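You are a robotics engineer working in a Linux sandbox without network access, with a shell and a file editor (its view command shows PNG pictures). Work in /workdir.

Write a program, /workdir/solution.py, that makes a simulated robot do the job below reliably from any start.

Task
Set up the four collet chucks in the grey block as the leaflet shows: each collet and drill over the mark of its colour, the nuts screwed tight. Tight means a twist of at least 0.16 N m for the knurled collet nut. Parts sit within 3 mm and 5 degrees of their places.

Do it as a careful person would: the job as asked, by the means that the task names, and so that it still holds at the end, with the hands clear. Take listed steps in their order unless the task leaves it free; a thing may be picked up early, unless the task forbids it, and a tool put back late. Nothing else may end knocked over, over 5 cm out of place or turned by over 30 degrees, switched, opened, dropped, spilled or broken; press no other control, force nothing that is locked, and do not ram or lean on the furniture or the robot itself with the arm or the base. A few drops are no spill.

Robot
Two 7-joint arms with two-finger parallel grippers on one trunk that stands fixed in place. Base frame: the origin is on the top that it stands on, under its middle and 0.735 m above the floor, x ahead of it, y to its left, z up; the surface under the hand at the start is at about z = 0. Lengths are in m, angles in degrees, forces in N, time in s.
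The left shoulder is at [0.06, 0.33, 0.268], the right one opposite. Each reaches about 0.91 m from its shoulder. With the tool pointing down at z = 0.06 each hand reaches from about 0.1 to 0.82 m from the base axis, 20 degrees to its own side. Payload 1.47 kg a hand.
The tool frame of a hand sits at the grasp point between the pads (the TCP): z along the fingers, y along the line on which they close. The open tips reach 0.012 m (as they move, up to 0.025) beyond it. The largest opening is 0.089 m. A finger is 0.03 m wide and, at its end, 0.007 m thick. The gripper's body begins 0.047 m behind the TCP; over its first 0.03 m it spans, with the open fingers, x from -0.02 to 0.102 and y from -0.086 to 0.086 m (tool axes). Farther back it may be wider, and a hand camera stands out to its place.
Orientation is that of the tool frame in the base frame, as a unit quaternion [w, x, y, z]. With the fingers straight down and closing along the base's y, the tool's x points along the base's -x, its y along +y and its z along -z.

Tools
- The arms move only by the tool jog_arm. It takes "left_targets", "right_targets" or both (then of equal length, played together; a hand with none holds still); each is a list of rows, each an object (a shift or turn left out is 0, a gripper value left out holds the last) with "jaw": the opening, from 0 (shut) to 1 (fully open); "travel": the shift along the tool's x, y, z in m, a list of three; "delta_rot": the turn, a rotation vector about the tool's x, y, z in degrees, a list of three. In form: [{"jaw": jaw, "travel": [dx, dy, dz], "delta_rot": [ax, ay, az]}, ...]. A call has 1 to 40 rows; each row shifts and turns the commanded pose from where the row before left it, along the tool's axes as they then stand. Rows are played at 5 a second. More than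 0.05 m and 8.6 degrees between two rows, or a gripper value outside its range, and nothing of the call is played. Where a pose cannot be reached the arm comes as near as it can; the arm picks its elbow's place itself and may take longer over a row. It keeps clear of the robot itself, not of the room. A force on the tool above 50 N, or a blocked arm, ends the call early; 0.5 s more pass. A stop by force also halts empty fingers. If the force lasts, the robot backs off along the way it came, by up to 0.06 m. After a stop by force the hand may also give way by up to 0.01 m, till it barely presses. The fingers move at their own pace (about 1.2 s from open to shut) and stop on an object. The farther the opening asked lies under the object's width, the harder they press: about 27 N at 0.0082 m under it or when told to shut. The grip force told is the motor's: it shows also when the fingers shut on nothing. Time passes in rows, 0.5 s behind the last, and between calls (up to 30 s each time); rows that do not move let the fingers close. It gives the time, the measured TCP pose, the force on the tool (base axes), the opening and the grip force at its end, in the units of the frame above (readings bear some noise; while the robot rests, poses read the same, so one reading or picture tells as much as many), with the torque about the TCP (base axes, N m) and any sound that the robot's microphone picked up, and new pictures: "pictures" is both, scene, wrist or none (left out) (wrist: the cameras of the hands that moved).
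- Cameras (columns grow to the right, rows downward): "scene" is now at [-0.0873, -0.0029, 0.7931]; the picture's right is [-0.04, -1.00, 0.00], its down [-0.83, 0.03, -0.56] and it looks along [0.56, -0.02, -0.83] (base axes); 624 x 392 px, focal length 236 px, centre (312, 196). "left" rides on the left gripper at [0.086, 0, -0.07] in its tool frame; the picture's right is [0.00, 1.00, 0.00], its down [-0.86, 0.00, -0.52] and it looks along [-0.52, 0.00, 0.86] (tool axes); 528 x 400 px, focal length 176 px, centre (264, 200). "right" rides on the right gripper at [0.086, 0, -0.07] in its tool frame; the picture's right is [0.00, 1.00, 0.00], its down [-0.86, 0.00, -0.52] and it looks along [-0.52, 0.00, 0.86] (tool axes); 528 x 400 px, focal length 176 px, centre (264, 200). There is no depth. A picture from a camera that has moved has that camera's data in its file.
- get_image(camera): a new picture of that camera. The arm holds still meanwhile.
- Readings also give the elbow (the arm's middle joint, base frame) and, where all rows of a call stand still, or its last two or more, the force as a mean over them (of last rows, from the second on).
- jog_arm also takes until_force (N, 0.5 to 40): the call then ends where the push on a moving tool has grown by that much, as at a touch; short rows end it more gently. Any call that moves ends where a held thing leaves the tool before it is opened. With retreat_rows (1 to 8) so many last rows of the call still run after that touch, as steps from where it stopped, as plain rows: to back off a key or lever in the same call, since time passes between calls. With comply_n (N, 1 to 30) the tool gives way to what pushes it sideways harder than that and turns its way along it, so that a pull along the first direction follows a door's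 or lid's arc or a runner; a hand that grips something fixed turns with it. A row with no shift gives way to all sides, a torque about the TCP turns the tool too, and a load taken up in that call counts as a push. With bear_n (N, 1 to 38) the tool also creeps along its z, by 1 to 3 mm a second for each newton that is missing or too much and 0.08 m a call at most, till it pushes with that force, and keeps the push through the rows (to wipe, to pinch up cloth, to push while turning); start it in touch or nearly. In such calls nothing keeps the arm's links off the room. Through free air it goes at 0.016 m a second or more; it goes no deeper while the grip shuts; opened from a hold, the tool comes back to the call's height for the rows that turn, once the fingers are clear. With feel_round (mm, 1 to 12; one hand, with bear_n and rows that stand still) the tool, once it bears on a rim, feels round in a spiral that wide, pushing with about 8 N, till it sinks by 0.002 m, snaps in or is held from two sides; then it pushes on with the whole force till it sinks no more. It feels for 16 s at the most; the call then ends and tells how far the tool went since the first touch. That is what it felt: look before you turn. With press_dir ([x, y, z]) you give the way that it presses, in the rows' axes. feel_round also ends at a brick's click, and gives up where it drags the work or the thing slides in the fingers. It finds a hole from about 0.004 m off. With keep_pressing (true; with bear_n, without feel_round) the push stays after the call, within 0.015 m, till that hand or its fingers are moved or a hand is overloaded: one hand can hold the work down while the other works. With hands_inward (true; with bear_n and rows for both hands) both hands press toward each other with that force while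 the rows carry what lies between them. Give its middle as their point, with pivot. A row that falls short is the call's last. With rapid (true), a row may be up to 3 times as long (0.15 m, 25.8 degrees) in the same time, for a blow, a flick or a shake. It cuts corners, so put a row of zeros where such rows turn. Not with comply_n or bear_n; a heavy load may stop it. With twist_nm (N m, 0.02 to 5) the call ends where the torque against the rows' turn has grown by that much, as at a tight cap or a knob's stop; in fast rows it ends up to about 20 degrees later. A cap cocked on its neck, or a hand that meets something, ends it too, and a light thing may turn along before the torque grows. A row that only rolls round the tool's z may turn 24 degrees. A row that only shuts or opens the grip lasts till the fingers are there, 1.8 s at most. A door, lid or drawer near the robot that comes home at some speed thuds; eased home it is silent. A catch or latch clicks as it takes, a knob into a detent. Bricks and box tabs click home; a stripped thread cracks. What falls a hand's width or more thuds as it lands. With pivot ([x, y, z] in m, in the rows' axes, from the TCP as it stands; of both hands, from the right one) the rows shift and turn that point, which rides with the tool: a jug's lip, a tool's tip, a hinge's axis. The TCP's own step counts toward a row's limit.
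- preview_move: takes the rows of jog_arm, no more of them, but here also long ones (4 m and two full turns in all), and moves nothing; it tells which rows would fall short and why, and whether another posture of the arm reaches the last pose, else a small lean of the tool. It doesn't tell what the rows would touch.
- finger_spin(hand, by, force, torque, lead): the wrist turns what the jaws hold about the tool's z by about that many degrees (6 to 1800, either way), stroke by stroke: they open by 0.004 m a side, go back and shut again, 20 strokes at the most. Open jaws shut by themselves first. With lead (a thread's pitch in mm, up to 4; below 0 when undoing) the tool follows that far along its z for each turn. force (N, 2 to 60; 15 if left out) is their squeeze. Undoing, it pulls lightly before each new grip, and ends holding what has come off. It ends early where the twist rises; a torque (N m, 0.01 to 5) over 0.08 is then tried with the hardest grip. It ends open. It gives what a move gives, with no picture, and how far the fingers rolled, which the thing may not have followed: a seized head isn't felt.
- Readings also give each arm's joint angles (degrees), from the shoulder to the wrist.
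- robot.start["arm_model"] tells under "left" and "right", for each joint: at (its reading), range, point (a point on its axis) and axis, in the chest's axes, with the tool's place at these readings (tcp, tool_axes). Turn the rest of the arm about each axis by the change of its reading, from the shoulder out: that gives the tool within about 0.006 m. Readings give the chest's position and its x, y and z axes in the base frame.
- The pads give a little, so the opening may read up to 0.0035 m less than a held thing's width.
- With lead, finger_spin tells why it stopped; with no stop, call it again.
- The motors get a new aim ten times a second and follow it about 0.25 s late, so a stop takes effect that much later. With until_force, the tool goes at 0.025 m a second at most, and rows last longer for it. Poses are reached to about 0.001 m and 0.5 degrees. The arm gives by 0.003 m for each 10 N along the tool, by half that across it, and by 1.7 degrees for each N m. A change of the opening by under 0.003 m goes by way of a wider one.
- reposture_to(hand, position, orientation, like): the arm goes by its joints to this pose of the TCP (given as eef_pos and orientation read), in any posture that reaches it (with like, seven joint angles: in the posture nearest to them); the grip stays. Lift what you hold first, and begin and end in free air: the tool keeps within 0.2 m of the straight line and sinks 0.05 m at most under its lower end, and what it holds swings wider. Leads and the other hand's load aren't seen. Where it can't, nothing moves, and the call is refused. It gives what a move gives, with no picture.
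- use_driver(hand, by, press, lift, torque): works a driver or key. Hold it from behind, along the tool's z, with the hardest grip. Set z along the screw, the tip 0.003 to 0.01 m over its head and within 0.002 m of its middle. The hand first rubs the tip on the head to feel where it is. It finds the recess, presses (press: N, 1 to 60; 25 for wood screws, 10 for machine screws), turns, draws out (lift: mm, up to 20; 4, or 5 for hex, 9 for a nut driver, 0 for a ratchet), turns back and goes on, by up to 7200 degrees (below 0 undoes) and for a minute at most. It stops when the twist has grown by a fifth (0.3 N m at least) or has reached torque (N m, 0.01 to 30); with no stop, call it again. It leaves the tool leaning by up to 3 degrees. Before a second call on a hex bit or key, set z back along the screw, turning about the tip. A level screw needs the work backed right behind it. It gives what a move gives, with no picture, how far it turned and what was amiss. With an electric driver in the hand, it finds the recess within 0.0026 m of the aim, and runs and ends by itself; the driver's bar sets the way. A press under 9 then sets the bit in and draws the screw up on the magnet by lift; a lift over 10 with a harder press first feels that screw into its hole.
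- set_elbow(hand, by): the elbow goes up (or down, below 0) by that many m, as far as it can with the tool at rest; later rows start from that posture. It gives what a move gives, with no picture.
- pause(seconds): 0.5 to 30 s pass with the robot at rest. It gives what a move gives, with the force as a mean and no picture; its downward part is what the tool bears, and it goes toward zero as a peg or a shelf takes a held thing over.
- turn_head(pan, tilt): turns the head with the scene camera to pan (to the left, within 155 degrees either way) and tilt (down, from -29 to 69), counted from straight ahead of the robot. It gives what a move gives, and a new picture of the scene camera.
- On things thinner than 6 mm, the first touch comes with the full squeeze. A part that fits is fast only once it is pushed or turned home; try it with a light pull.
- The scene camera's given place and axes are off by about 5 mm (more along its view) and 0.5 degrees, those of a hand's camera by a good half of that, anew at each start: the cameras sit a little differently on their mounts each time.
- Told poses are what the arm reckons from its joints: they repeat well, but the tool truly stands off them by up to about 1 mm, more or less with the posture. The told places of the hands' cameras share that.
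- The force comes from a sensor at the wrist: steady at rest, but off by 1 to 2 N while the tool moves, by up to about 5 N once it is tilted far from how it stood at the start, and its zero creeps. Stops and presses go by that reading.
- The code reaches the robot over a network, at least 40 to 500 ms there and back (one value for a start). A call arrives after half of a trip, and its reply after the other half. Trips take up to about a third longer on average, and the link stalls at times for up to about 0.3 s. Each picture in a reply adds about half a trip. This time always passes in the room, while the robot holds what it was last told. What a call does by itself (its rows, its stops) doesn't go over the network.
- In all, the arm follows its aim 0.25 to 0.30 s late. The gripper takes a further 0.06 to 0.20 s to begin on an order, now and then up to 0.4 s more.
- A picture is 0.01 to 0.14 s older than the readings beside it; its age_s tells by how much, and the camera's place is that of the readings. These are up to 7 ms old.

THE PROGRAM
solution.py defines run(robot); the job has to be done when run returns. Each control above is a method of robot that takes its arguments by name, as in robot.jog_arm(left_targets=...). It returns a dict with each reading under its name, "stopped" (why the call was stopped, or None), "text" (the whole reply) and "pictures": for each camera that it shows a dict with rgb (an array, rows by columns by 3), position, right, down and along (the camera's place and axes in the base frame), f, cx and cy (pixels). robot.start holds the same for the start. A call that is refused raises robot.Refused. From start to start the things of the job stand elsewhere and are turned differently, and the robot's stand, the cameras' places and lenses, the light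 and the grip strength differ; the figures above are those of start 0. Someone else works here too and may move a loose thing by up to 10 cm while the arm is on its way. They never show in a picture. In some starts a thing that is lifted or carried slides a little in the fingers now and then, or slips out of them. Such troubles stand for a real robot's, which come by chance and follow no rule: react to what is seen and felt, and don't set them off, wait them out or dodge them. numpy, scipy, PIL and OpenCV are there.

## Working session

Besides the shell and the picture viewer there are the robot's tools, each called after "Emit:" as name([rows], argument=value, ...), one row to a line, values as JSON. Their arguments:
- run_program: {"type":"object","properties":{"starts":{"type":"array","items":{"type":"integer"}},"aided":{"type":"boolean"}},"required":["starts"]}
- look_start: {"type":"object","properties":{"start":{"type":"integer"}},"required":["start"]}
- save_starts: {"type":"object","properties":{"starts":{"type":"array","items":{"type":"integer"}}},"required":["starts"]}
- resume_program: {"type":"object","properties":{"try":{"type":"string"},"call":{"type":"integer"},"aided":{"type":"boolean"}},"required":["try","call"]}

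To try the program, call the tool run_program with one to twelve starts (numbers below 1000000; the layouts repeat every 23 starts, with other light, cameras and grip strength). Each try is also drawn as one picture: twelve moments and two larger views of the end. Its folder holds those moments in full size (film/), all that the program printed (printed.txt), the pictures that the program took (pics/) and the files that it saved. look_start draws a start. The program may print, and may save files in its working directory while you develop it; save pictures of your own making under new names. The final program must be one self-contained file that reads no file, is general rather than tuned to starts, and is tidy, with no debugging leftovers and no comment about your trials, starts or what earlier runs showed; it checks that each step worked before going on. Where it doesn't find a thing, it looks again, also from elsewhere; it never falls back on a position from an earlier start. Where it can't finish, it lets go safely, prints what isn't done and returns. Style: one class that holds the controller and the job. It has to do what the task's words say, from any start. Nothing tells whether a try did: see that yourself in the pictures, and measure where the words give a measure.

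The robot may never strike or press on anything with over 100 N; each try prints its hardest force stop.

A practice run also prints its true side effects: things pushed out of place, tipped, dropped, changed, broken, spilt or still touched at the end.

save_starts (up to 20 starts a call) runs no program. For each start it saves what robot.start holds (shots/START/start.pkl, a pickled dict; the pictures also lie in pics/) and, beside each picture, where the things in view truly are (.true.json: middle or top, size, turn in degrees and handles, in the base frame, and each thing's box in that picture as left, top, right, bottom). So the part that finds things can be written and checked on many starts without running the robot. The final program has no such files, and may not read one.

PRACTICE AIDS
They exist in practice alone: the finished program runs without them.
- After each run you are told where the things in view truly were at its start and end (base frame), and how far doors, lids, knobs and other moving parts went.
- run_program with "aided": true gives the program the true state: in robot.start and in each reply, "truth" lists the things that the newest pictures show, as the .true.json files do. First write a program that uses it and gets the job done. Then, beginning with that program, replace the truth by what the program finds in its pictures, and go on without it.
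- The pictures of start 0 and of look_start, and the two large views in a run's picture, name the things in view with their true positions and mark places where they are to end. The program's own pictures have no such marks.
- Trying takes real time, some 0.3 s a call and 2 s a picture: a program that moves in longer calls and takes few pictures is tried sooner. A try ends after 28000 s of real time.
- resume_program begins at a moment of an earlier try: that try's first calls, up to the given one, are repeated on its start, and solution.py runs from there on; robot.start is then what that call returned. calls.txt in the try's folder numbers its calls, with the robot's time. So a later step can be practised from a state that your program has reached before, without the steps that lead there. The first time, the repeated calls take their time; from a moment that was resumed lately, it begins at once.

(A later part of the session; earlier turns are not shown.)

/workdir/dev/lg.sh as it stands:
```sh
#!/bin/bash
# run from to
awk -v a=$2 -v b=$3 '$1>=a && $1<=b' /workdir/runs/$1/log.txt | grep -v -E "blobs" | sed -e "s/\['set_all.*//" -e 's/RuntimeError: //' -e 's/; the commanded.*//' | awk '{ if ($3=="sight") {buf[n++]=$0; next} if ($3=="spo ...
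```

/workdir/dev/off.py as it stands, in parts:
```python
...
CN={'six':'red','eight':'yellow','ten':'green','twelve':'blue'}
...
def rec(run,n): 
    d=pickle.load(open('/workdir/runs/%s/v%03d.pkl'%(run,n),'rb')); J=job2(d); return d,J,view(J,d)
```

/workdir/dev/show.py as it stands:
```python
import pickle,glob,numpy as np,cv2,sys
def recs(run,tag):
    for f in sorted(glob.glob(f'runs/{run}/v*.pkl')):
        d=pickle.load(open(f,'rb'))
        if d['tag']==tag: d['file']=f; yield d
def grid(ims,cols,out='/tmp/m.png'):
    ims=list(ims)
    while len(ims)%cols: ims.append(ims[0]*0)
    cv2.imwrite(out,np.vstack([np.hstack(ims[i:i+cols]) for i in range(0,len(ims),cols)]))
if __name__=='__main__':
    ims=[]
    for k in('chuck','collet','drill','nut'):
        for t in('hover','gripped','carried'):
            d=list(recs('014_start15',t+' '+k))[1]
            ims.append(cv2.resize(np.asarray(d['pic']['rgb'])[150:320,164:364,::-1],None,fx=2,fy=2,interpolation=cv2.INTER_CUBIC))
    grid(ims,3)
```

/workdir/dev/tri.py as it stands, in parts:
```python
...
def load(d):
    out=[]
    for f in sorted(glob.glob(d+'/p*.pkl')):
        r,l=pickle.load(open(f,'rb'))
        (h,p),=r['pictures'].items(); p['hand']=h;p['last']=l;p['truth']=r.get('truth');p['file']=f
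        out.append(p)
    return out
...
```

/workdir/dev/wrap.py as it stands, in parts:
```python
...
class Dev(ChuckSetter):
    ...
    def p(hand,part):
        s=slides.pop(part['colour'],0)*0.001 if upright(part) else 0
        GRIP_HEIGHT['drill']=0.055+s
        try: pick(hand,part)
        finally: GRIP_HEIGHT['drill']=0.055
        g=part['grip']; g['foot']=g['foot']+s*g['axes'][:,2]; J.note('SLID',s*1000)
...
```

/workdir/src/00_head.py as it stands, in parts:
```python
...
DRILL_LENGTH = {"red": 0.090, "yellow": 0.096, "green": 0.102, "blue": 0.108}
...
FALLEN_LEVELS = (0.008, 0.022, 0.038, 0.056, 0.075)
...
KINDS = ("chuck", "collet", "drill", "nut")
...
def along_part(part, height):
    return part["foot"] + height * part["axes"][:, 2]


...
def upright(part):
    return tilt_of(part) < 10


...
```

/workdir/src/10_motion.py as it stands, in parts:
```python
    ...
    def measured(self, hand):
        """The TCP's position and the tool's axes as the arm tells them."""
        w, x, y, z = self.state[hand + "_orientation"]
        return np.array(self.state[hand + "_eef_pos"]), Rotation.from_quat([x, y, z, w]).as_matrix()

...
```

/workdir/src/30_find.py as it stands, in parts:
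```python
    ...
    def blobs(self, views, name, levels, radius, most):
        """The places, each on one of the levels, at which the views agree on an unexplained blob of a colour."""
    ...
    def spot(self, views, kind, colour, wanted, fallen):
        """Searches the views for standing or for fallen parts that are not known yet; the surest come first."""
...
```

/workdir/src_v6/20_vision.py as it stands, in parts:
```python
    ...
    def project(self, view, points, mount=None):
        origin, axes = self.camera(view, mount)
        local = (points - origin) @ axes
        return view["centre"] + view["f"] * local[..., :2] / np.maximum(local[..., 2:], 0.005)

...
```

View /tmp/m.png

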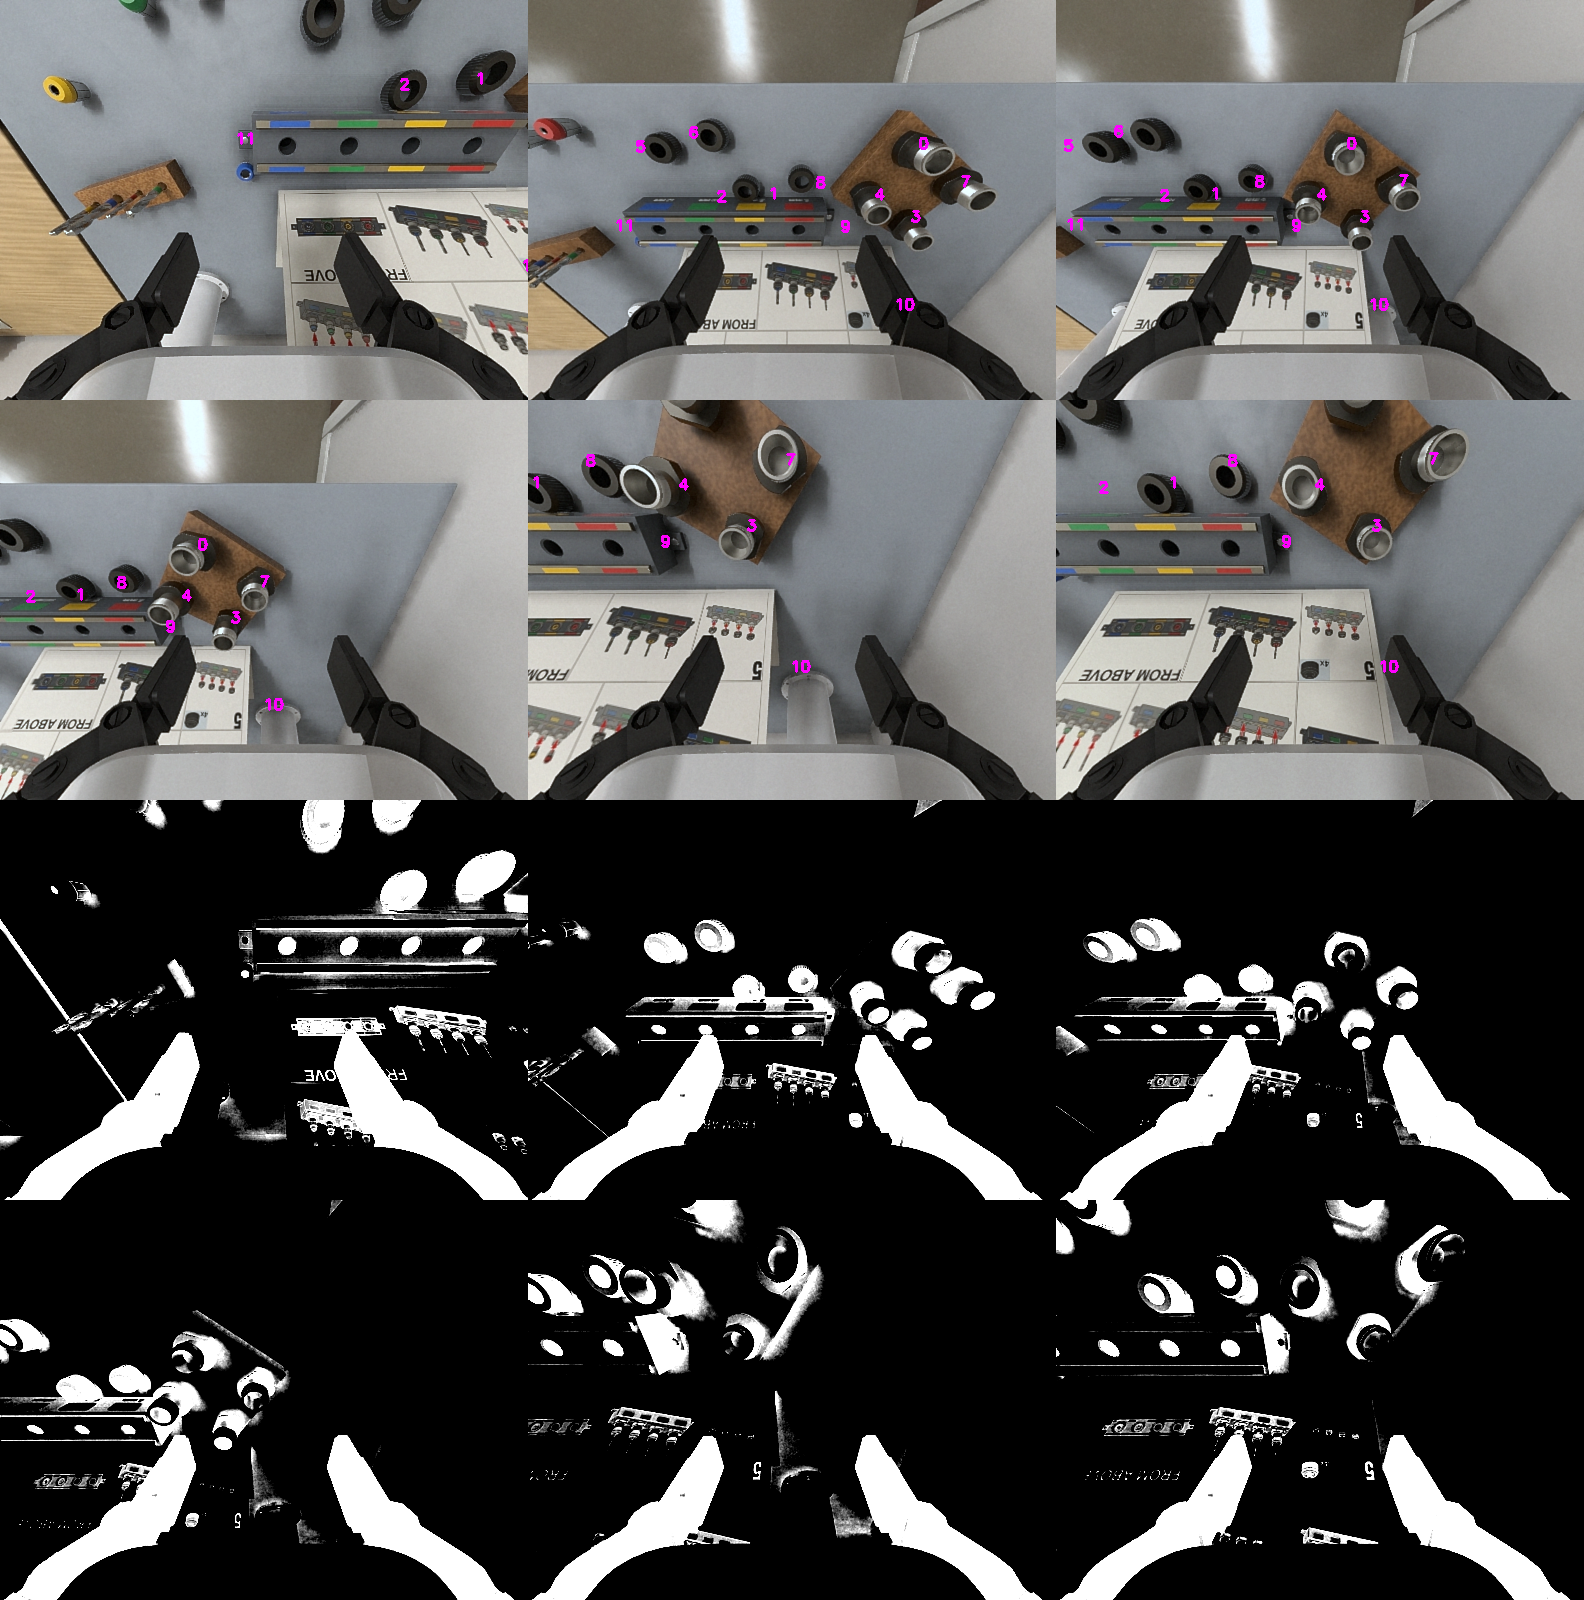

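```bash
cd /workdir && cat > /tmp/a.py <<'E'
exec(open('dev/off.py').read())
run='039_start1013'
for rng in (range(32,36),range(43,47),range(43,51)):
    V=[]
    for n in rng:
        d,J,v=rec(run,n)
        print(n,d['tag'],d['call'],end='; ')
        if d['tag']=='look_down': V.append(v)
    J.note=lambda *a:print(*a)
    for L in (FALLEN_LEVELS,[0.053]):
        b=J.blobs(V,'dark',L,0.0245,8)
        print(np.round(np.array(b)*1000))
    for f in (False,True):
        t=time.time();r=J.spot(V,'chuck',None,1,f); print([(p['foot']*1000,p['share']) for p in r],time.time()-t)
E
python3 /tmp/a.py; dev/lg.sh 039_start1015 60 330 200 | grep -v "^ *[0-9]* *[0-9.]* sight" | head -90
```

```text
32 look_down 110; 33 look_down 112; 34 look_down 114; 35 look_down 116; blobs dark [0.33, 0.3, 0.25, 0.15, 0.12, 0.12, 0.11, 0.11]
[[ 418. -136.   56.]
 [ 485. -298.    8.]
 [ 412. -241.    8.]
 [ 539. -207.    8.]
 [ 140. -306.   22.]
 [ 416.   -7.   56.]
 [ 191. -289.   56.]
 [ 244. -279.   22.]]
blobs dark [0.23, 0.2, 0.2, 0.11, 0.1, 0.09, 0.09, 0.06]
[[ 413. -142.   53.]
 [ 482. -297.   53.]
 [ 424. -252.   53.]
 [ 190. -292.   53.]
 [ 541. -213.   53.]
 [ 265. -282.   53.]
 [ 470. -117.   53.]
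 [ 476. -172.   53.]]
blobs dark [0.23, 0.2, 0.2, 0.11]
spot chuck None [(0.84, 145), (0.79, 137), (0.73, 121), (0.67, 112), (0.25, 44), (0.23, 44)]
[(array([ 426.64, -235.65,    4.83]), np.float64(0.8410852713178295))] 1.712808609008789
blobs dark [0.33, 0.3, 0.25, 0.15]
spot chuck None [(0.39, 46), (0.36, 56), (0.35, 57), (0.34, 68), (0.34, 42), (0.29, 25)]
[] 21.044997692108154
43 look_down 150; 44 look_down 152; 45 look_down 154; 46 look_down 156; blobs dark [0.33, 0.32, 0.15, 0.15, 0.13, 0.13, 0.1, 0.09]
[[ 418. -136.   56.]
 [ 484. -300.    8.]
 [ 539. -207.    8.]
 [ 239. -280.   22.]
 [ 407. -271.    8.]
 [ 140. -294.   22.]
 [ 397.  -34.   56.]
 [ 424. -234.   22.]]
blobs dark [0.24, 0.22, 0.14, 0.12, 0.11, 0.09, 0.09, 0.07]
[[ 415. -144.   53.]
 [ 481. -297.   53.]
 [ 187. -285.   53.]
 [ 260. -282.   53.]
 [ 542. -213.   53.]
 [ 470. -117.   53.]
 [ 418. -274.   53.]
 [ 475. -172.   53.]]
blobs dark [0.24, 0.22, 0.14, 0.12]
spot chuck None [(0.74, 124), (0.65, 111), (0.23, 43), (0.23, 40), (0.2, 8), (0.18, 7)]
[(array([ 493.13, -280.15,    4.74]), np.float64(0.7361111111111112))] 2.1483826637268066
blobs dark [0.33, 0.32, 0.15, 0.15]
spot chuck None [(0.42, 52), (0.4, 48), (0.37, 72), (0.37, 55), (0.36, 54), (0.36, 48)]
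[] 24.55107307434082
43 look_down 150; 44 look_down 152; 45 look_down 154; 46 look_down 156; 47 look_down 164; 48 look_down 166; 49 look_down 168; 50 look_down 170; blobs dark [0.32, 0.27, 0.15, 0.13, 0.12, 0.12, 0.11, 0.11]
[[ 484. -297.   22.]
 [ 404. -129.   22.]
 [ 239. -280.   22.]
 [ 140. -321.    8.]
 [ 140. -291.   22.]
 [ 469.  -94.    8.]
 [ 415.   39.   56.]
 [ 539. -208.   22.]]
blobs dark [0.24, 0.2, 0.13, 0.12, 0.08, 0.08, 0.05, 0.05]
[[ 499. -283.   53.]
 [ 415. -127.   53.]
 [ 187. -283.   53.]
 [ 254. -283.   53.]
 [ 358.  234.   53.]
 [ 545. -210.   53.]
 [ 719. -283.   53.]
 [ 476. -169.   53.]]
blobs dark [0.24, 0.2, 0.13, 0.12]
spot chuck None [(0.79, 133), (0.78, 131), (0.24, 37), (0.22, 34), (0.2, 8), (0.18, 7)]
[(array([ 493.2 , -280.29,    4.84]), np.float64(0.7932405566600398))] 2.5855770111083984
blobs dark [0.32, 0.27, 0.15, 0.13]
spot chuck None [(0.42, 51), (0.38, 56), (0.38, 28), (0.37, 55), (0.32, 64), (0.32, 40)]
[] 22.973440885543823
  64   94.1 spot chuck None [(0.83, 141), (0.79, 135), (0.79, 126), (0.77, 123), (0.74, 123), (0.72, 120)]
  64   94.1 spot nut None [(0.7, 58), (0.66, 51), (0.62, 49), (0.58, 47), (0.48, 10), (0.39, 17)]
  64   94.1 spot collet red [(0.9, 51)]
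  64   94.1 spot collet yellow [(0.86, 59), (0.25, 13)]
  64   94.1 spot collet green [(0.82, 49), (0.17, 9)]
  64   94.1 spot collet blue [(0.84, 54), (0.21, 11)]
  64   94.1 spot drill red [(0.58, 33)]
  64   94.1 spot drill yellow [(0.58, 36), (0.43, 25)]
  64   94.1 spot drill green [(0.56, 38)]
  64   94.1 spot drill blue [(0.64, 34)]
  64   94.1 stock 14.27 {('chuck', None): 1} []
  64   94.1 == bring chuck blue v023
  73  123.7 picked chuck right [444.0, -179.0, 65.0, 170.0, 0.0] slant -0.03 31.7 [21.5, -2.8, 0.0, 137.7, -0.1, 45.1, 31.6]
  76  131.6 held chuck [1.68, 0.26, -0.0, -0.19, -0.0, 0.25] 0.91
  78  139.0 lowered chuck blue [0.0, 0.0] 0 7.09 [0.2, 0.2, -2.3]
  80  141.8 == bring chuck green v026
  88  155.2 picked chuck right [522.0, -194.0, 65.0, 200.0, 0.0] slant 0.12 30.7 [17.0, 9.4, -0.6, 122.8, 0.1, 47.7, -3.6]
  89  155.2    > jog_arm stopped in row 8 (right hand): the held thing left the tool
  89  157.6 TROUBLE stopped in row 8 (right hand): the held thing left the tool
  91  160.8 == recovered v028
 101  171.3 spot chuck None [(0.76, 128), (0.74, 124), (0.68, 123), (0.66, 121), (0.53, 88), (0.52, 86)]
 101  171.3 stock 28.61 {('chuck', None): 1} []
 105  207.2 leaflet 11.5
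 115  223.5 spot chuck None [(0.69, 80), (0.67, 78), (0.37, 29), (0.36, 29), (0.32, 30), (0.3, 28)]
 115  223.5 stock 28.48 {} [('chuck', None, [478.0, -150.0, 20.0], [-0.11, 0.99, -0.01])]
 115  223.5 == bring chuck green v036
 124  267.9 picked chuck right [428.0, -262.0, 65.0, 230.0, 0.0] slant -0.13 31.2 [10.8, -9.7, -0.2, 145.1, -0.3, 44.6, -39.1]
 127  276.2 held chuck [-0.3, 0.63, 0.01, 0.29, -0.0, 0.22] 0.93
 130  283.2 held chuck [-0.47, 1.04, 0.01, 1.37, -0.09, -0.04] 0.76
 130  283.2 lowered chuck green [0.0, 0.0] 0 10.74 [-0.3, -0.3, -2.6]
 134  287.6 held chuck [-0.36, 1.38, 0.0, 0.04, -0.0, 0.08] 0.84
 134  287.6 lowered chuck green [0.0, 0.0] -2 10.24 [-0.3, 0.9, -3.3]
 138  292.2 held chuck [-0.23, 0.94, 0.0, 3.92, -0.0, 0.11] 0.78
 138  292.2 lowered chuck green [0.0, 0.0] 2 11.24 [-0.3, -0.4, -2.4]
 141  297.3 lowered chuck green [0.0, 0.0] -4 5.94 [-0.3, -0.4, -2.5]
 143  299.9 == bring chuck yellow v042
 152  315.4 picked chuck right [507.0, -276.0, 65.0, 220.0, 0.0] slant 0.05 30.7 [13.9, 4.0, -7.1, 129.7, 1.0, 46.4, -33.8]
 155  321.3 held chuck [-0.65, 0.57, -0.0, -2.92, -0.0, 0.23] 0.9
 157  328.7 lowered chuck yellow [0.0, 0.0] 0 6.26 [0.3, 0.4, -2.7]
 159  331.3 == bring chuck red v045
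 165  347.0 drag [473.25, -102.51, 38.22, 105000.0, 0.0] 44.22 [-0.9, -0.2, 3.2]
 166  349.8 drag [466.01, -75.46, 38.22, 105000.0, 0.0] 44.22 [-0.2, -0.5, 3.2]
 167  351.4 dragged True chuck [473.0, -103.0, 20.0] [[460.0, 400.0, 230.0, 180.0, 0.0], [466.0, -75.0, 78.0, 105.0, 0.0]]
 177  365.8 spot chuck None [(0.41, 19), (0.4, 28), (0.34, 22), (0.3, 41), (0.3, 39), (0.29, 39)]
 177  365.8 stock 9.23 {('chuck', None): 1} []
 181  382.8 leaflet 11.5
 191  396.3 spot chuck None [(0.35, 32), (0.32, 29), (0.3, 56), (0.3, 55), (0.29, 54), (0.29, 51)]
 191  396.3 stock 26.37 {('chuck', None): 1} []
 199  435.2 spot chuck None [(0.35, 32), (0.34, 28), (0.32, 29), (0.31, 29), (0.3, 56), (0.3, 55)]
 199  435.2 stock 25.62 {('chuck', None): 1} []
 212  480.5 spot chuck None [(0.41, 43), (0.35, 32), (0.34, 55), (0.34, 49), (0.32, 30), (0.3, 56)]
 212  480.5 stock 33.99 {('chuck', None): 1} []
 220  519.3 spot chuck None [(0.41, 43), (0.35, 32), (0.32, 53), (0.32, 47), (0.32, 30), (0.3, 56)]
 220  519.3 stock 34.74 {('chuck', None): 1} []
 228  559.9 spot chuck None [(0.41, 43), (0.35, 32), (0.32, 53), (0.32, 47), (0.32, 30), (0.3, 56)]
 228  559.9 stock 41.24 {('chuck', None): 1} []
 228  559.9 TROUBLE it was not found 
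 229  591.5 == recovered v069
 242  608.0 spot chuck None [(0.4, 22), (0.35, 24), (0.34, 46), (0.32, 44), (0.28, 39), (0.26, 37)]
 242  608.0 stock 8.58 {('chuck', None): 1} []
 246  622.9 leaflet 11.5
 256  637.3 spot chuck None [(0.38, 35), (0.38, 35), (0.3, 32), (0.28, 52), (0.28, 51), (0.25, 46)]
 256  637.3 stock 25.12 {('chuck', None): 1} []
 264  672.3 spot chuck None [(0.38, 35), (0.38, 35), (0.3, 32), (0.28, 52), (0.28, 51), (0.25, 46)]
 264  672.3 stock 28.42 {('chuck', None): 1} []
 277  721.5 spot chuck None [(0.41, 37), (0.4, 37), (0.36, 37), (0.34, 36), (0.32, 69), (0.32, 49)]
 277  721.5 stock 34.98 {('chuck', None): 1} []
 285  760.8 spot chuck None [(0.41, 37), (0.4, 37), (0.36, 37), (0.34, 36), (0.31, 57), (0.31, 48)]
 285  760.8 stock 36.92 {('chuck', None): 1} []
 293  800.9 spot chuck None [(0.41, 37), (0.4, 37), (0.36, 37), (0.34, 36), (0.32, 69), (0.32, 59)]
 293  800.9 stock 42.52 {('chuck', None): 1} []
 293  800.9 TROUBLE it was not found 
 294  833.2 == recovered v093
 294  833.2 == bring collet yellow v093
 304  849.7 picked collet left [511.0, 325.0, 18.0, 170.0, 0.0] slant -0.13 25.5 [-1.3, 9.6, 1.9, 131.7, -0.5, 38.9, -8.8]
 307  856.0 held collet [0.66, 0.37, -0.0, -0.0, -0.0, 0.0] 0.89
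 309  861.3 lowered collet yellow [0.0, 0.0] 0 74.28 [-0.1, 0.9, 0.5]
 312  863.8 in_seat collet yellow [-0.0, -0.0, -0.1] 0.97 63.0 0.79 err [-0.0, 0.5, -0.4] tilt 0 yaw 98.0
 312  863.8 == bring collet green v097
 321  881.0 picked collet left [468.0, 342.0, 18.0, 170.0, 0.0] slant 0.1 25.2 [-0.7, 2.6, -1.1, 140.8, 0.3, 36.6, -12.2]
 324  887.1 held collet [-0.75, 0.6, 0.0, 0.0, -0.0, 0.09] 0.81
 326  892.2 lowered collet green [0.0, 0.0] 0 74.4 [-0.3, 1.0, 0.7]
 329  894.8 in_seat collet green [-0.0, 0.1, -1.0] 0.94 64.0 0.7 err [0.2, -0.2, -1.3] tilt 0 yaw 107.0
 329  894.8 == bring collet blue v101
```

```bash
cd /workdir && cat > /tmp/a.py <<'E'
exec(open('dev/off.py').read())
run='039_start1015'
for rng in (range(46,54),):
    V=[]
    for n in rng:
        d,J,v=rec(run,n)
        print(n,d['tag'],d['call'],end='; ')
        if d['tag']=='look_down': V.append(v)
        T=[(t['name'],t['centre'],t['tilt'],t['yaw']) for t in d['truth'] if t['name'].split()[-1] in('chuck','nut')]
    print(T)
    J.note=lambda *a:print(*a)
    b=J.blobs(V,'dark',FALLEN_LEVELS,0.0245,8)
    print(np.round(np.array(b)*1000))
ims=[]
for v in V:
    im=np.clip(v['rgb'][...,::-1]*1.2,0,255).astype(np.uint8).copy()
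    for i,c in enumerate(b): cv2.putText(im,str(i),tuple(J.project(v,c).astype(int).tolist()),0,.5,(255,0,255),2)
    ims.append(im)
grid(ims,3)
E
python3 /tmp/a.py
```

```text
46 look_down 171; 47 look_down 173; 48 look_down 175; 49 look_down 177; 50 look_down 185; 51 look_down 187; 52 look_down 189; 53 look_down 191; [('collet chuck', [0.41, 0.002, 0.049], 0, 88.0), ('collet chuck', [0.473, -0.103, 0.02], 90, 6.0), ('collet chuck', [0.41, 0.078, 0.049], 0, 91.0), ('collet chuck', [0.41, 0.152, 0.049], 0, 89.0), ('knurled collet nut', [0.552, -0.095, 0.012], 0, -32.0), ('knurled collet nut', [0.541, -0.005, 0.012], 0, 8.0), ('knurled collet nut', [0.471, 0.158, 0.012], 0, 5.0), ('knurled collet nut', [0.555, 0.106, 0.012], 0, -39.0)]
blobs dark [0.29, 0.19, 0.18, 0.14, 0.12, 0.1, 0.09, 0.08]
[[ 454. -124.   38.]
 [ 415.   40.   56.]
 [ 388.  286.   22.]
 [ 419.  112.   56.]
 [ 422.  -34.   75.]
 [ 523. -194.   22.]
 [ 719. -284.   56.]
 [ 509. -274.   38.]]
```

View /tmp/m.png

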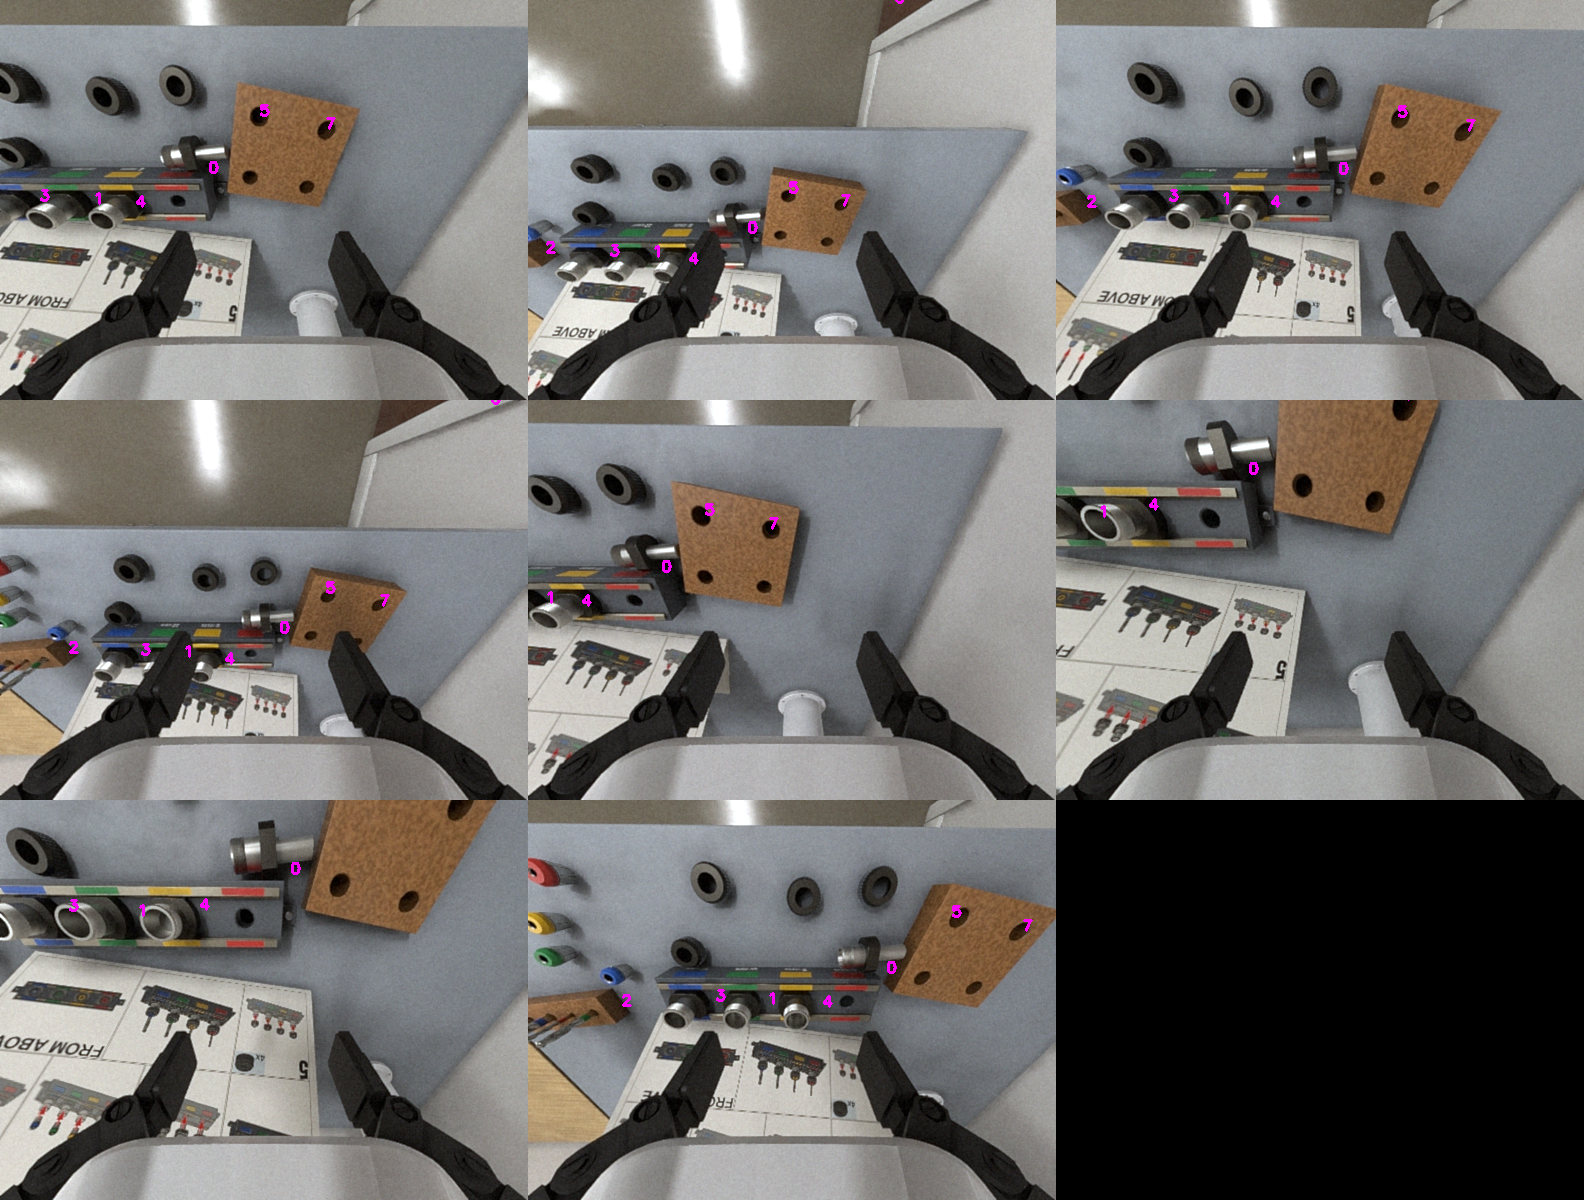

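```bash
cd /workdir && ls -t dev | head -50; nproc; free -g | head -2; df -h . | tail -1; for d in runs/*; do n=$(ls $d/v*.pkl 2>/dev/null | wc -l); [ $n -gt 0 ] && echo -n "$(basename $d):$n "; done; echo; dev/lg.sh 039_start1015 330 1200 170 | grep -v "^ *[0-9]* *[0-9.]* sight" | grep -E "chuck|TROUBLE|put down" | grep -v -E "spot|stock" | head -50
```

```text
m_drop.py
wrap.py
heldset.py
held.py
lg.sh
m_notight.py
snaps.py
off.py
ed.py
snap.py
m_torque.py
main.py
dims.py
show.py
exp_ins.py
fk.py
aided_job.py
leaf.py
exp_drift.py
sweep.py
base.py
cal0.pkl
tri.py
mont.py
2
               total        used        free      shared  buff/cache   available
Mem:               3           0           2           0           0           3
/dev/vda        252G   12G   70G  15% /
012_start0:92 014_start14:14 014_start15:99 014_start7:85 014_start8:63 016_start0:18 017_start0:30 018_start0:96 018_start14:119 018_start7:127 018_start8:111 019_start0:1 020_start116:96 020_start117:91 020_start118:136 020_start119:93 020_start120:91 020_start121:143 020_start124:96 020_start125:92 020_start126:91 020_start127:91 020_start128:109 020_start136:136 022_start15:187 022_start16:139 022_start17:118 022_start18:117 022_start19:155 022_start20:185 022_start22:122 022_start9:105 023_start15:148 023_start16:112 023_start17:168 023_start18:163 023_start19:148 023_start20:299 023_start22:122 023_start9:136 024_start1:1564 024_start10:191 024_start11:269 024_start14:1307 024_start2:272 024_start3:219 024_start5:348 024_start7:257 025_start1:10 026_start11:22 027_start3:23 028_start1:4 029_start11:10 031_start1015:1 031_start1016:1 031_start1018:1 031_start1020:1 031_start1021:1 032_start1015:123 032_start1016:297 032_start1018:113 032_start1020:137 035_start1015:46 036_start1016:24 037_start1018:12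 038_start1016:14 039_start1012:86 039_start1013:190 039_start1015:217 039_start1017:87 039_start1018:87 039_start1021:83 
 427 1084.4 TROUBLE stopped in row 12 (left hand): the held thing left the tool
 458 1166.2 TROUBLE there is no room to take it 
 499 1244.0 TROUBLE the fingers did not get round it 
 518 1285.0 TROUBLE there is no room to take it 
 562 1383.0 put down [546.0, -21.0, 21.0, 292.0, 54.0]
 598 1458.3 == bring chuck red v158
 607 1481.1 dragged True chuck [473.0, -100.0, 19.0] [[460.0, 399.0, 230.0, 180.0, 0.0], [465.0, -73.0, 77.0, 105.0, 0.0]]
 617 1493.5 == bring chuck red v162
 625 1539.2 dragged True chuck [473.0, -92.0, 19.0] [[460.0, 399.0, 230.0, 180.0, 0.0], [466.0, -65.0, 78.0, 105.0, 0.0]]
 635 1551.7 == bring chuck red v166
 643 1597.4 dragged True chuck [473.0, -86.0, 19.0] [[460.0, 399.0, 230.0, 180.0, 0.0], [466.0, -59.0, 78.0, 105.0, 0.0]]
 653 1609.3 == bring chuck red v170
 661 1653.6 dragged True chuck [473.0, -82.0, 19.0] [[460.0, 399.0, 230.0, 180.0, 0.0], [466.0, -55.0, 78.0, 105.0, 0.0]]
 671 1665.8 == bring chuck red v174
 679 1710.1 dragged True chuck [473.0, -76.0, 19.0] [[460.0, 399.0, 230.0, 180.0, 0.0], [473.0, -38.0, 78.0, 90.0, 0.0]]
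 689 1724.0 == bring chuck red v178
 697 1760.6 dragged True chuck [474.0, -38.0, 19.0] [[460.0, 399.0, 230.0, 180.0, 0.0], [502.0, -38.0, 78.0, 180.0, 0.0]]
 707 1774.9 == bring chuck red v182
 719 1812.7 held chuck [0.29, -0.18, -0.01, 0.81, -0.0, 0.76] 0.86
 719 1812.7 picked chuck right [501.0, -62.0, 64.0, 279.0, 0.0] slant 98.11 20.0 [29.1, 15.5, 2.3, 114.7, -0.7, 49.8, -66.8]
 719 1812.7 put down [521.0, 9.0, 15.0, 136.0, 8.0]
 742 1855.2 == bring chuck red v189
 759 1885.0 held chuck [1.51, -0.76, -0.0, 0.14, -0.0, -0.05] 0.24
 759 1885.0 picked chuck right [553.0, -21.0, 68.0, 316.0, 0.0] slant -35.19 31.7 [35.6, 26.4, -4.3, 97.7, 2.7, 55.7, -105.8]
 762 1893.0 held chuck [-2.02, -30.2, -0.01, -0.43, 2.0, 0.05] 0.69
 762 1893.0 TROUBLE there is no room to set it in 
 762 1893.0 put down [521.0, -21.0, 71.0, 214.0, -5.0]
 777 1918.1 == bring chuck red v197
 786 1932.0 picked chuck right [521.0, -22.0, 60.0, 200.0, 0.0] slant -0.1 31.7 [32.9, 22.3, 1.0, 105.2, -0.5, 52.6, 13.9]
 786 1932.0 TROUBLE there is no room to set it in 
 786 1932.0 put down [521.0, -22.0, 60.0, 200.0, 0.0]
 801 1954.9 == bring chuck red v203
 811 1969.4 picked chuck right [520.0, -22.0, 60.0, 200.0, 0.0] slant 0.18 31.7 [33.0, 22.2, 1.0, 105.6, -0.4, 52.1, 14.2]
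 811 1969.4 TROUBLE there is no room to set it in 
 811 1969.4 put down [520.0, -22.0, 60.0, 200.0, 0.0]
 826 1992.8 == bring chuck red v209
 835 2006.3 picked chuck right [520.0, -22.0, 59.0, 200.0, 0.0] slant -0.03 31.7 [32.9, 22.1, 1.0, 105.8, -0.4, 52.1, 14.2]
 835 2006.3 TROUBLE there is no room to set it in 
 835 2006.3 put down [520.0, -22.0, 59.0, 200.0, 0.0]
 850 2031.0 == bring chuck red v215
 859 2046.1 picked chuck right [519.0, -22.0, 60.0, 200.0, 0.0] slant -0.11 31.7 [32.8, 21.9, 1.1, 105.9, -0.5, 52.3, 14.2]
 859 2046.1 TROUBLE there is no room to set it in 
 859 2046.1 put down [519.0, -22.0, 60.0, 200.0, 0.0]
```

```bash
cd /workdir && cp -r src src_v7 && cat > dev/cases.py <<'E'
exec(open('dev/off.py').read())
cases=[]; seen=set()
LEN=lambda k,c:{'chuck':.086,'collet':.035,'nut':.023}.get(k) or DRILL_LENGTH[c]
for run in sorted(os.listdir('runs')):
    if run<'020': continue
    fs=sorted(glob.glob('runs/%s/v*.pkl'%run),key=lambda f:int(f.split('/v')[1][:-4]))[:420]
    ep=[]
    def flush():
        if len(ep)<4: return
        use=ep[:8]; T={}
        for n,d in use:
            for t in d['truth']:
                k=t['name'].split()[-1]
                if k in KINDS: T[k,CN.get(t['name'].split()[0]),tuple(np.round(np.array(t['centre'])/0.004))]=t
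        # merge duplicates
        U=[]
        for (k,c,_),t in T.items():
            U=[u for u in U if not(u[0]==k and u[1]==c and (c or np.linalg.norm(np.subtract(u[2]['centre'],t['centre']))<.02))]+[(k,c,t)]
        d=use[0][1]
        if 'self' not in d or not d['self']['parts'] or not U: return
        parts=[];exp=list(U)
        for p in d['self']['parts']:
            c=along_part(p,LEN(p['kind'],p['colour'])/2)
            m=[u for u in U if u[0]==p['kind'] and u[1]==p['colour'] and np.linalg.norm(u[2]['centre']-c)<.008]
            near=any(np.hypot(*(np.array(x['pic']['position'])[:2]-c[:2]))<.15 for _,x in use)
            if (m or not near) and upright(p): 
                parts.append(p); exp=[e for e in exp if not any(e is x for x in m)]
        key=(run,tuple((k,c,tuple(np.round(np.array(t['centre'])/.01))) for k,c,t in exp))
        if exp and key not in seen:
            seen.add(key); cases.append(dict(run=run,ns=[n for n,_ in use],parts=parts,exp=[(k,c,np.array(t['centre']),t['tilt']) for k,c,t in exp]))
    for f in fs:
        d=pickle.load(open(f,'rb'))
        if d['tag']=='look_down':
            if len(ep)<8: ep.append((int(f.split('/v')[1][:-4]),d))
        else: flush(); ep=[]
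    flush()
pickle.dump(cases,open('dev/cases.pkl','wb'))
print(len(cases),collections.Counter(e[0] for c in cases for e in c['exp']))
E
time python3 dev/cases.py
```

```text
Traceback (most recent call last):
  File "/workdir/dev/cases.py", line 32, in <module>
    d=pickle.load(open(f,'rb'))
EOFError: Ran out of input

real	0m14.992s
user	0m4.320s
sys	0m3.050s
```

```bash
cd /workdir && sed -i "s/^    for f in fs:/    for f in [f for f in fs if os.path.getsize(f)>1000]:/" dev/cases.py && time python3 dev/cases.py && python3 - <<'E'
import pickle,numpy as np
for i,c in enumerate(pickle.load(open('/workdir/dev/cases.pkl','rb'))):
    print(i,c['run'][:3],c['run'][9:],c['ns'][0],' '.join('%s%s/%d'%(k[:2],(cc or '')[:1],t) for k,cc,p,t in c['exp']),end=' | ')
E
```

```text
Traceback (most recent call last):
  File "/workdir/dev/cases.py", line 32, in <module>
    d=pickle.load(open(f,'rb'))
EOFError: Ran out of input

real	0m7.445s
user	0m4.456s
sys	0m1.351s
```

```bash
cd /workdir && python3 - <<'E'
s=open('dev/cases.py').read()
s=s.replace("        d=pickle.load(open(f,'rb'))\n","        try: d=pickle.load(open(f,'rb'))\n        except Exception: continue\n")
open('dev/cases.py','w').write(s)
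E
time python3 dev/cases.py && python3 - <<'E'
import pickle,numpy as np
for i,c in enumerate(pickle.load(open('/workdir/dev/cases.pkl','rb'))):
    print(i,c['run'][:3],c['run'][9:],c['ns'][0],' '.join('%s%s/%d'%(k[:2],(cc or '')[:1],t) for k,cc,p,t in c['exp']),end=' | ')
E
```

```text
188 Counter({'collet': 88, 'chuck': 71, 'drill': 44, 'nut': 25})
0 020 116 36 ch/0 | 1 020 118 61 drr/0 | 2 020 121 26 ch/0 | 3 020 121 56 coy/82 | 4 020 121 84 coy/82 | 5 020 124 41 cor/0 | 6 020 128 78 nu/0 | 7 020 136 46 coy/0 | 8 020 136 67 drr/0 | 9 022 15 26 ch/58 | 10 022 15 74 ch/69 ch/90 | 11 022 15 100 ch/71 ch/90 | 12 022 15 117 ch/90 | 13 022 15 162 ch/90 drb/0 | 14 022 16 46 coy/82 | 15 022 16 56 cog/82 | 16 022 16 68 cob/180 | 17 022 17 35 ch/0 | 18 022 17 59 coy/0 | 19 022 17 81 dry/0 | 20 022 17 91 drg/90 | 21 022 18 46 coy/0 | 22 022 18 72 drg/0 | 23 022 18 78 drg/90 | 24 022 19 26 ch/38 nu/0 | 25 022 20 26 ch/0 | 26 022 20 32 ch/69 | 27 022 20 138 drg/0 ch/69 | 28 022 22 44 cor/0 | 29 022 22 54 coy/82 | 30 022 22 79 dry/0 | 31 022 22 89 drg/0 | 32 022 9 26 ch/0 | 33 022 9 32 ch/90 | 34 023 15 42 drr/0 coy/180 drg/0 | 35 023 15 99 coy/180 drg/0 drr/0 | 36 023 16 37 cor/0 | 37 023 16 43 cor/82 | 38 023 16 49 cor/82 | 39 023 16 59 coy/0 | 40 023 16 65 coy/82 | 41 023 16 71 coy/82 | 42 023 16 81 cog/82 | 43 023 17 26 ch/90 | 44 023 17 39 ch/69 | 45 023 17 52 ch/69 | 46 023 17 72 ch/90 | 47 023 17 85 ch/69 | 48 023 17 95 ch/16 | 49 023 17 105 ch/0 | 50 023 17 121 cor/0 | 51 023 17 127 cor/82 | 52 023 18 42 coy/82 | 53 023 18 56 cob/82 | 54 023 18 62 cob/82 | 55 023 18 68 cob/0 | 56 023 18 84 drg/90 | 57 023 18 98 drg/90 | 58 023 18 107 drb/90 | 59 023 19 26 ch/41 nu/0 | 60 023 19 32 nu/0 | 61 023 19 41 ch/69 | 62 023 20 26 ch/0 | 63 023 20 32 ch/90 nu/0 | 64 023 20 42 ch/90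 | 65 023 22 38 cor/0 | 66 023 22 43 cor/0 | 67 023 22 49 cor/82 | 68 023 22 71 drr/0 | 69 023 22 80 dry/0 | 70 023 22 99 drg/90 | 71 023 9 26 ch/0 | 72 023 9 32 ch/90 | 73 023 9 38 ch/90 | 74 023 9 53 ch/90 nu/0 | 75 023 9 67 ch/90 | 76 023 9 79 ch/69 | 77 023 9 107 ch/101 cob/82 | 78 024 1 29 ch/0 ch/0 | 79 024 1 38 ch/90 | 80 024 1 85 cor/0 | 81 024 1 91 cor/82 | 82 024 1 101 coy/82 | 83 024 1 111 cog/82 | 84 024 1 131 drg/0 | 85 024 1 140 drb/0 | 86 024 1 149 nu/0 | 87 024 1 190 nu/180 | 88 024 10 32 ch/0 | 89 024 10 48 coy/82 | 90 024 10 70 cog/0 | 91 024 10 87 dry/90 | 92 024 10 114 dry/90 drb/90 | 93 024 10 172 dry/90 drb/90 | 94 024 11 26 ch/0 | 95 024 11 44 cor/82 | 96 024 11 50 cor/82 coy/82 | 97 024 11 56 cor/82 coy/82 | 98 024 11 66 cor/82 cog/82 | 99 024 11 76 cor/82 cob/82 | 100 024 11 254 cor/82 | 101 024 14 26 ch/90 nu/0 | 102 024 14 33 ch/90 cog/0 | 103 024 14 40 ch/90 | 104 024 14 74 cob/82 | 105 024 14 80 cob/82 | 106 024 14 96 drg/0 | 107 024 14 105 drb/0 | 108 024 14 148 nu/0 | 109 024 14 180 nu/91 | 110 024 2 29 ch/75 | 111 024 2 45 ch/0 | 112 024 2 54 ch/0 | 113 024 2 63 cor/82 | 114 024 2 79 coy/180 | 115 024 2 105 coy/180 cog/0 | 116 024 2 115 coy/180 cob/0 | 117 024 3 26 ch/0 ch/82 | 118 024 3 40 ch/58 | 119 024 3 71 coy/180 | 120 024 3 102 coy/180 cog/0 | 121 024 3 143 coy/180 drg/90 | 122 024 5 26 ch/90 nu/0 nu/0 | 123 024 5 41 ch/90 | 124 024 5 61 cor/0 ch/69 | 125 024 5 73 cor/82 | 126 024 5 83 coy/0 | 127 024 5 88 coy/0 | 128 024 5 102 cob/82 | 129 024 5 115 dry/0 | 130 024 5 127 drb/90 | 131 024 5 137 drb/90 | 132 024 5 147 nu/180 | 133 024 5 153 nu/90 | 134 024 5 163 nu/0 | 135 024 5 175 nu/180 | 136 024 7 26 ch/73 | 137 024 7 43 ch/115 | 138 024 7 50 ch/90 | 139 024 7 70 coy/82 | 140 024 7 76 coy/82 | 141 024 7 107 drb/90 | 142 024 7 157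 drb/90 nu/180 | 143 024 7 163 drb/90 nu/90 | 144 024 7 174 drb/90 nu/0 | 145 024 7 183 drb/90 nu/180 | 146 025 1 45 ch/90 | 147 026 11 50 cor/82 | 148 026 11 56 cor/82 | 149 026 11 62 cor/82 | 150 027 3 77 coy/82 | 151 028 1 42 ch/90 | 152 029 11 50 cor/82 | 153 032 1015 39 ch/0 | 154 032 1015 86 drr/90 | 155 032 1016 44 coy/82 | 156 032 1016 50 coy/82 | 157 032 1016 96 coy/82 | 158 032 1016 102 coy/82 | 159 032 1016 128 coy/82 drb/90 | 160 032 1018 42 coy/82 | 161 032 1018 54 coy/82 | 162 032 1018 71 drr/0 | 163 032 1020 38 ch/69 | 164 032 1020 51 ch/0 | 165 032 1020 72 coy/82 | 166 032 1020 78 coy/82 | 167 032 1020 95 drr/0 | 168 035 1015 78 drr/90 | 169 035 1015 100 drr/90 | 170 036 1016 60 coy/82 | 171 036 1016 76 coy/82 | 172 038 1016 58 coy/82 | 173 038 1016 64 coy/82 | 174 039 1012 66 nu/0 | 175 039 1012 71 nu/0 | 176 039 1013 32 ch/0 ch/0 | 177 039 1013 43 ch/0 | 178 039 1013 96 ch/0 cog/0 | 179 039 1015 29 ch/0 ch/90 | 180 039 1015 46 ch/90 | 181 039 1015 120 ch/90 nu/180 | 182 039 1015 151 ch/90 nu/90 | 183 039 1015 159 ch/90 | 184 039 1015 186 ch/90 | 185 039 1018 38 cor/82 | 186 039 1018 44 cor/82 | 187 039 1021 40 cor/0 | 
real	0m6.102s
user	0m3.343s
sys	0m1.110s
```

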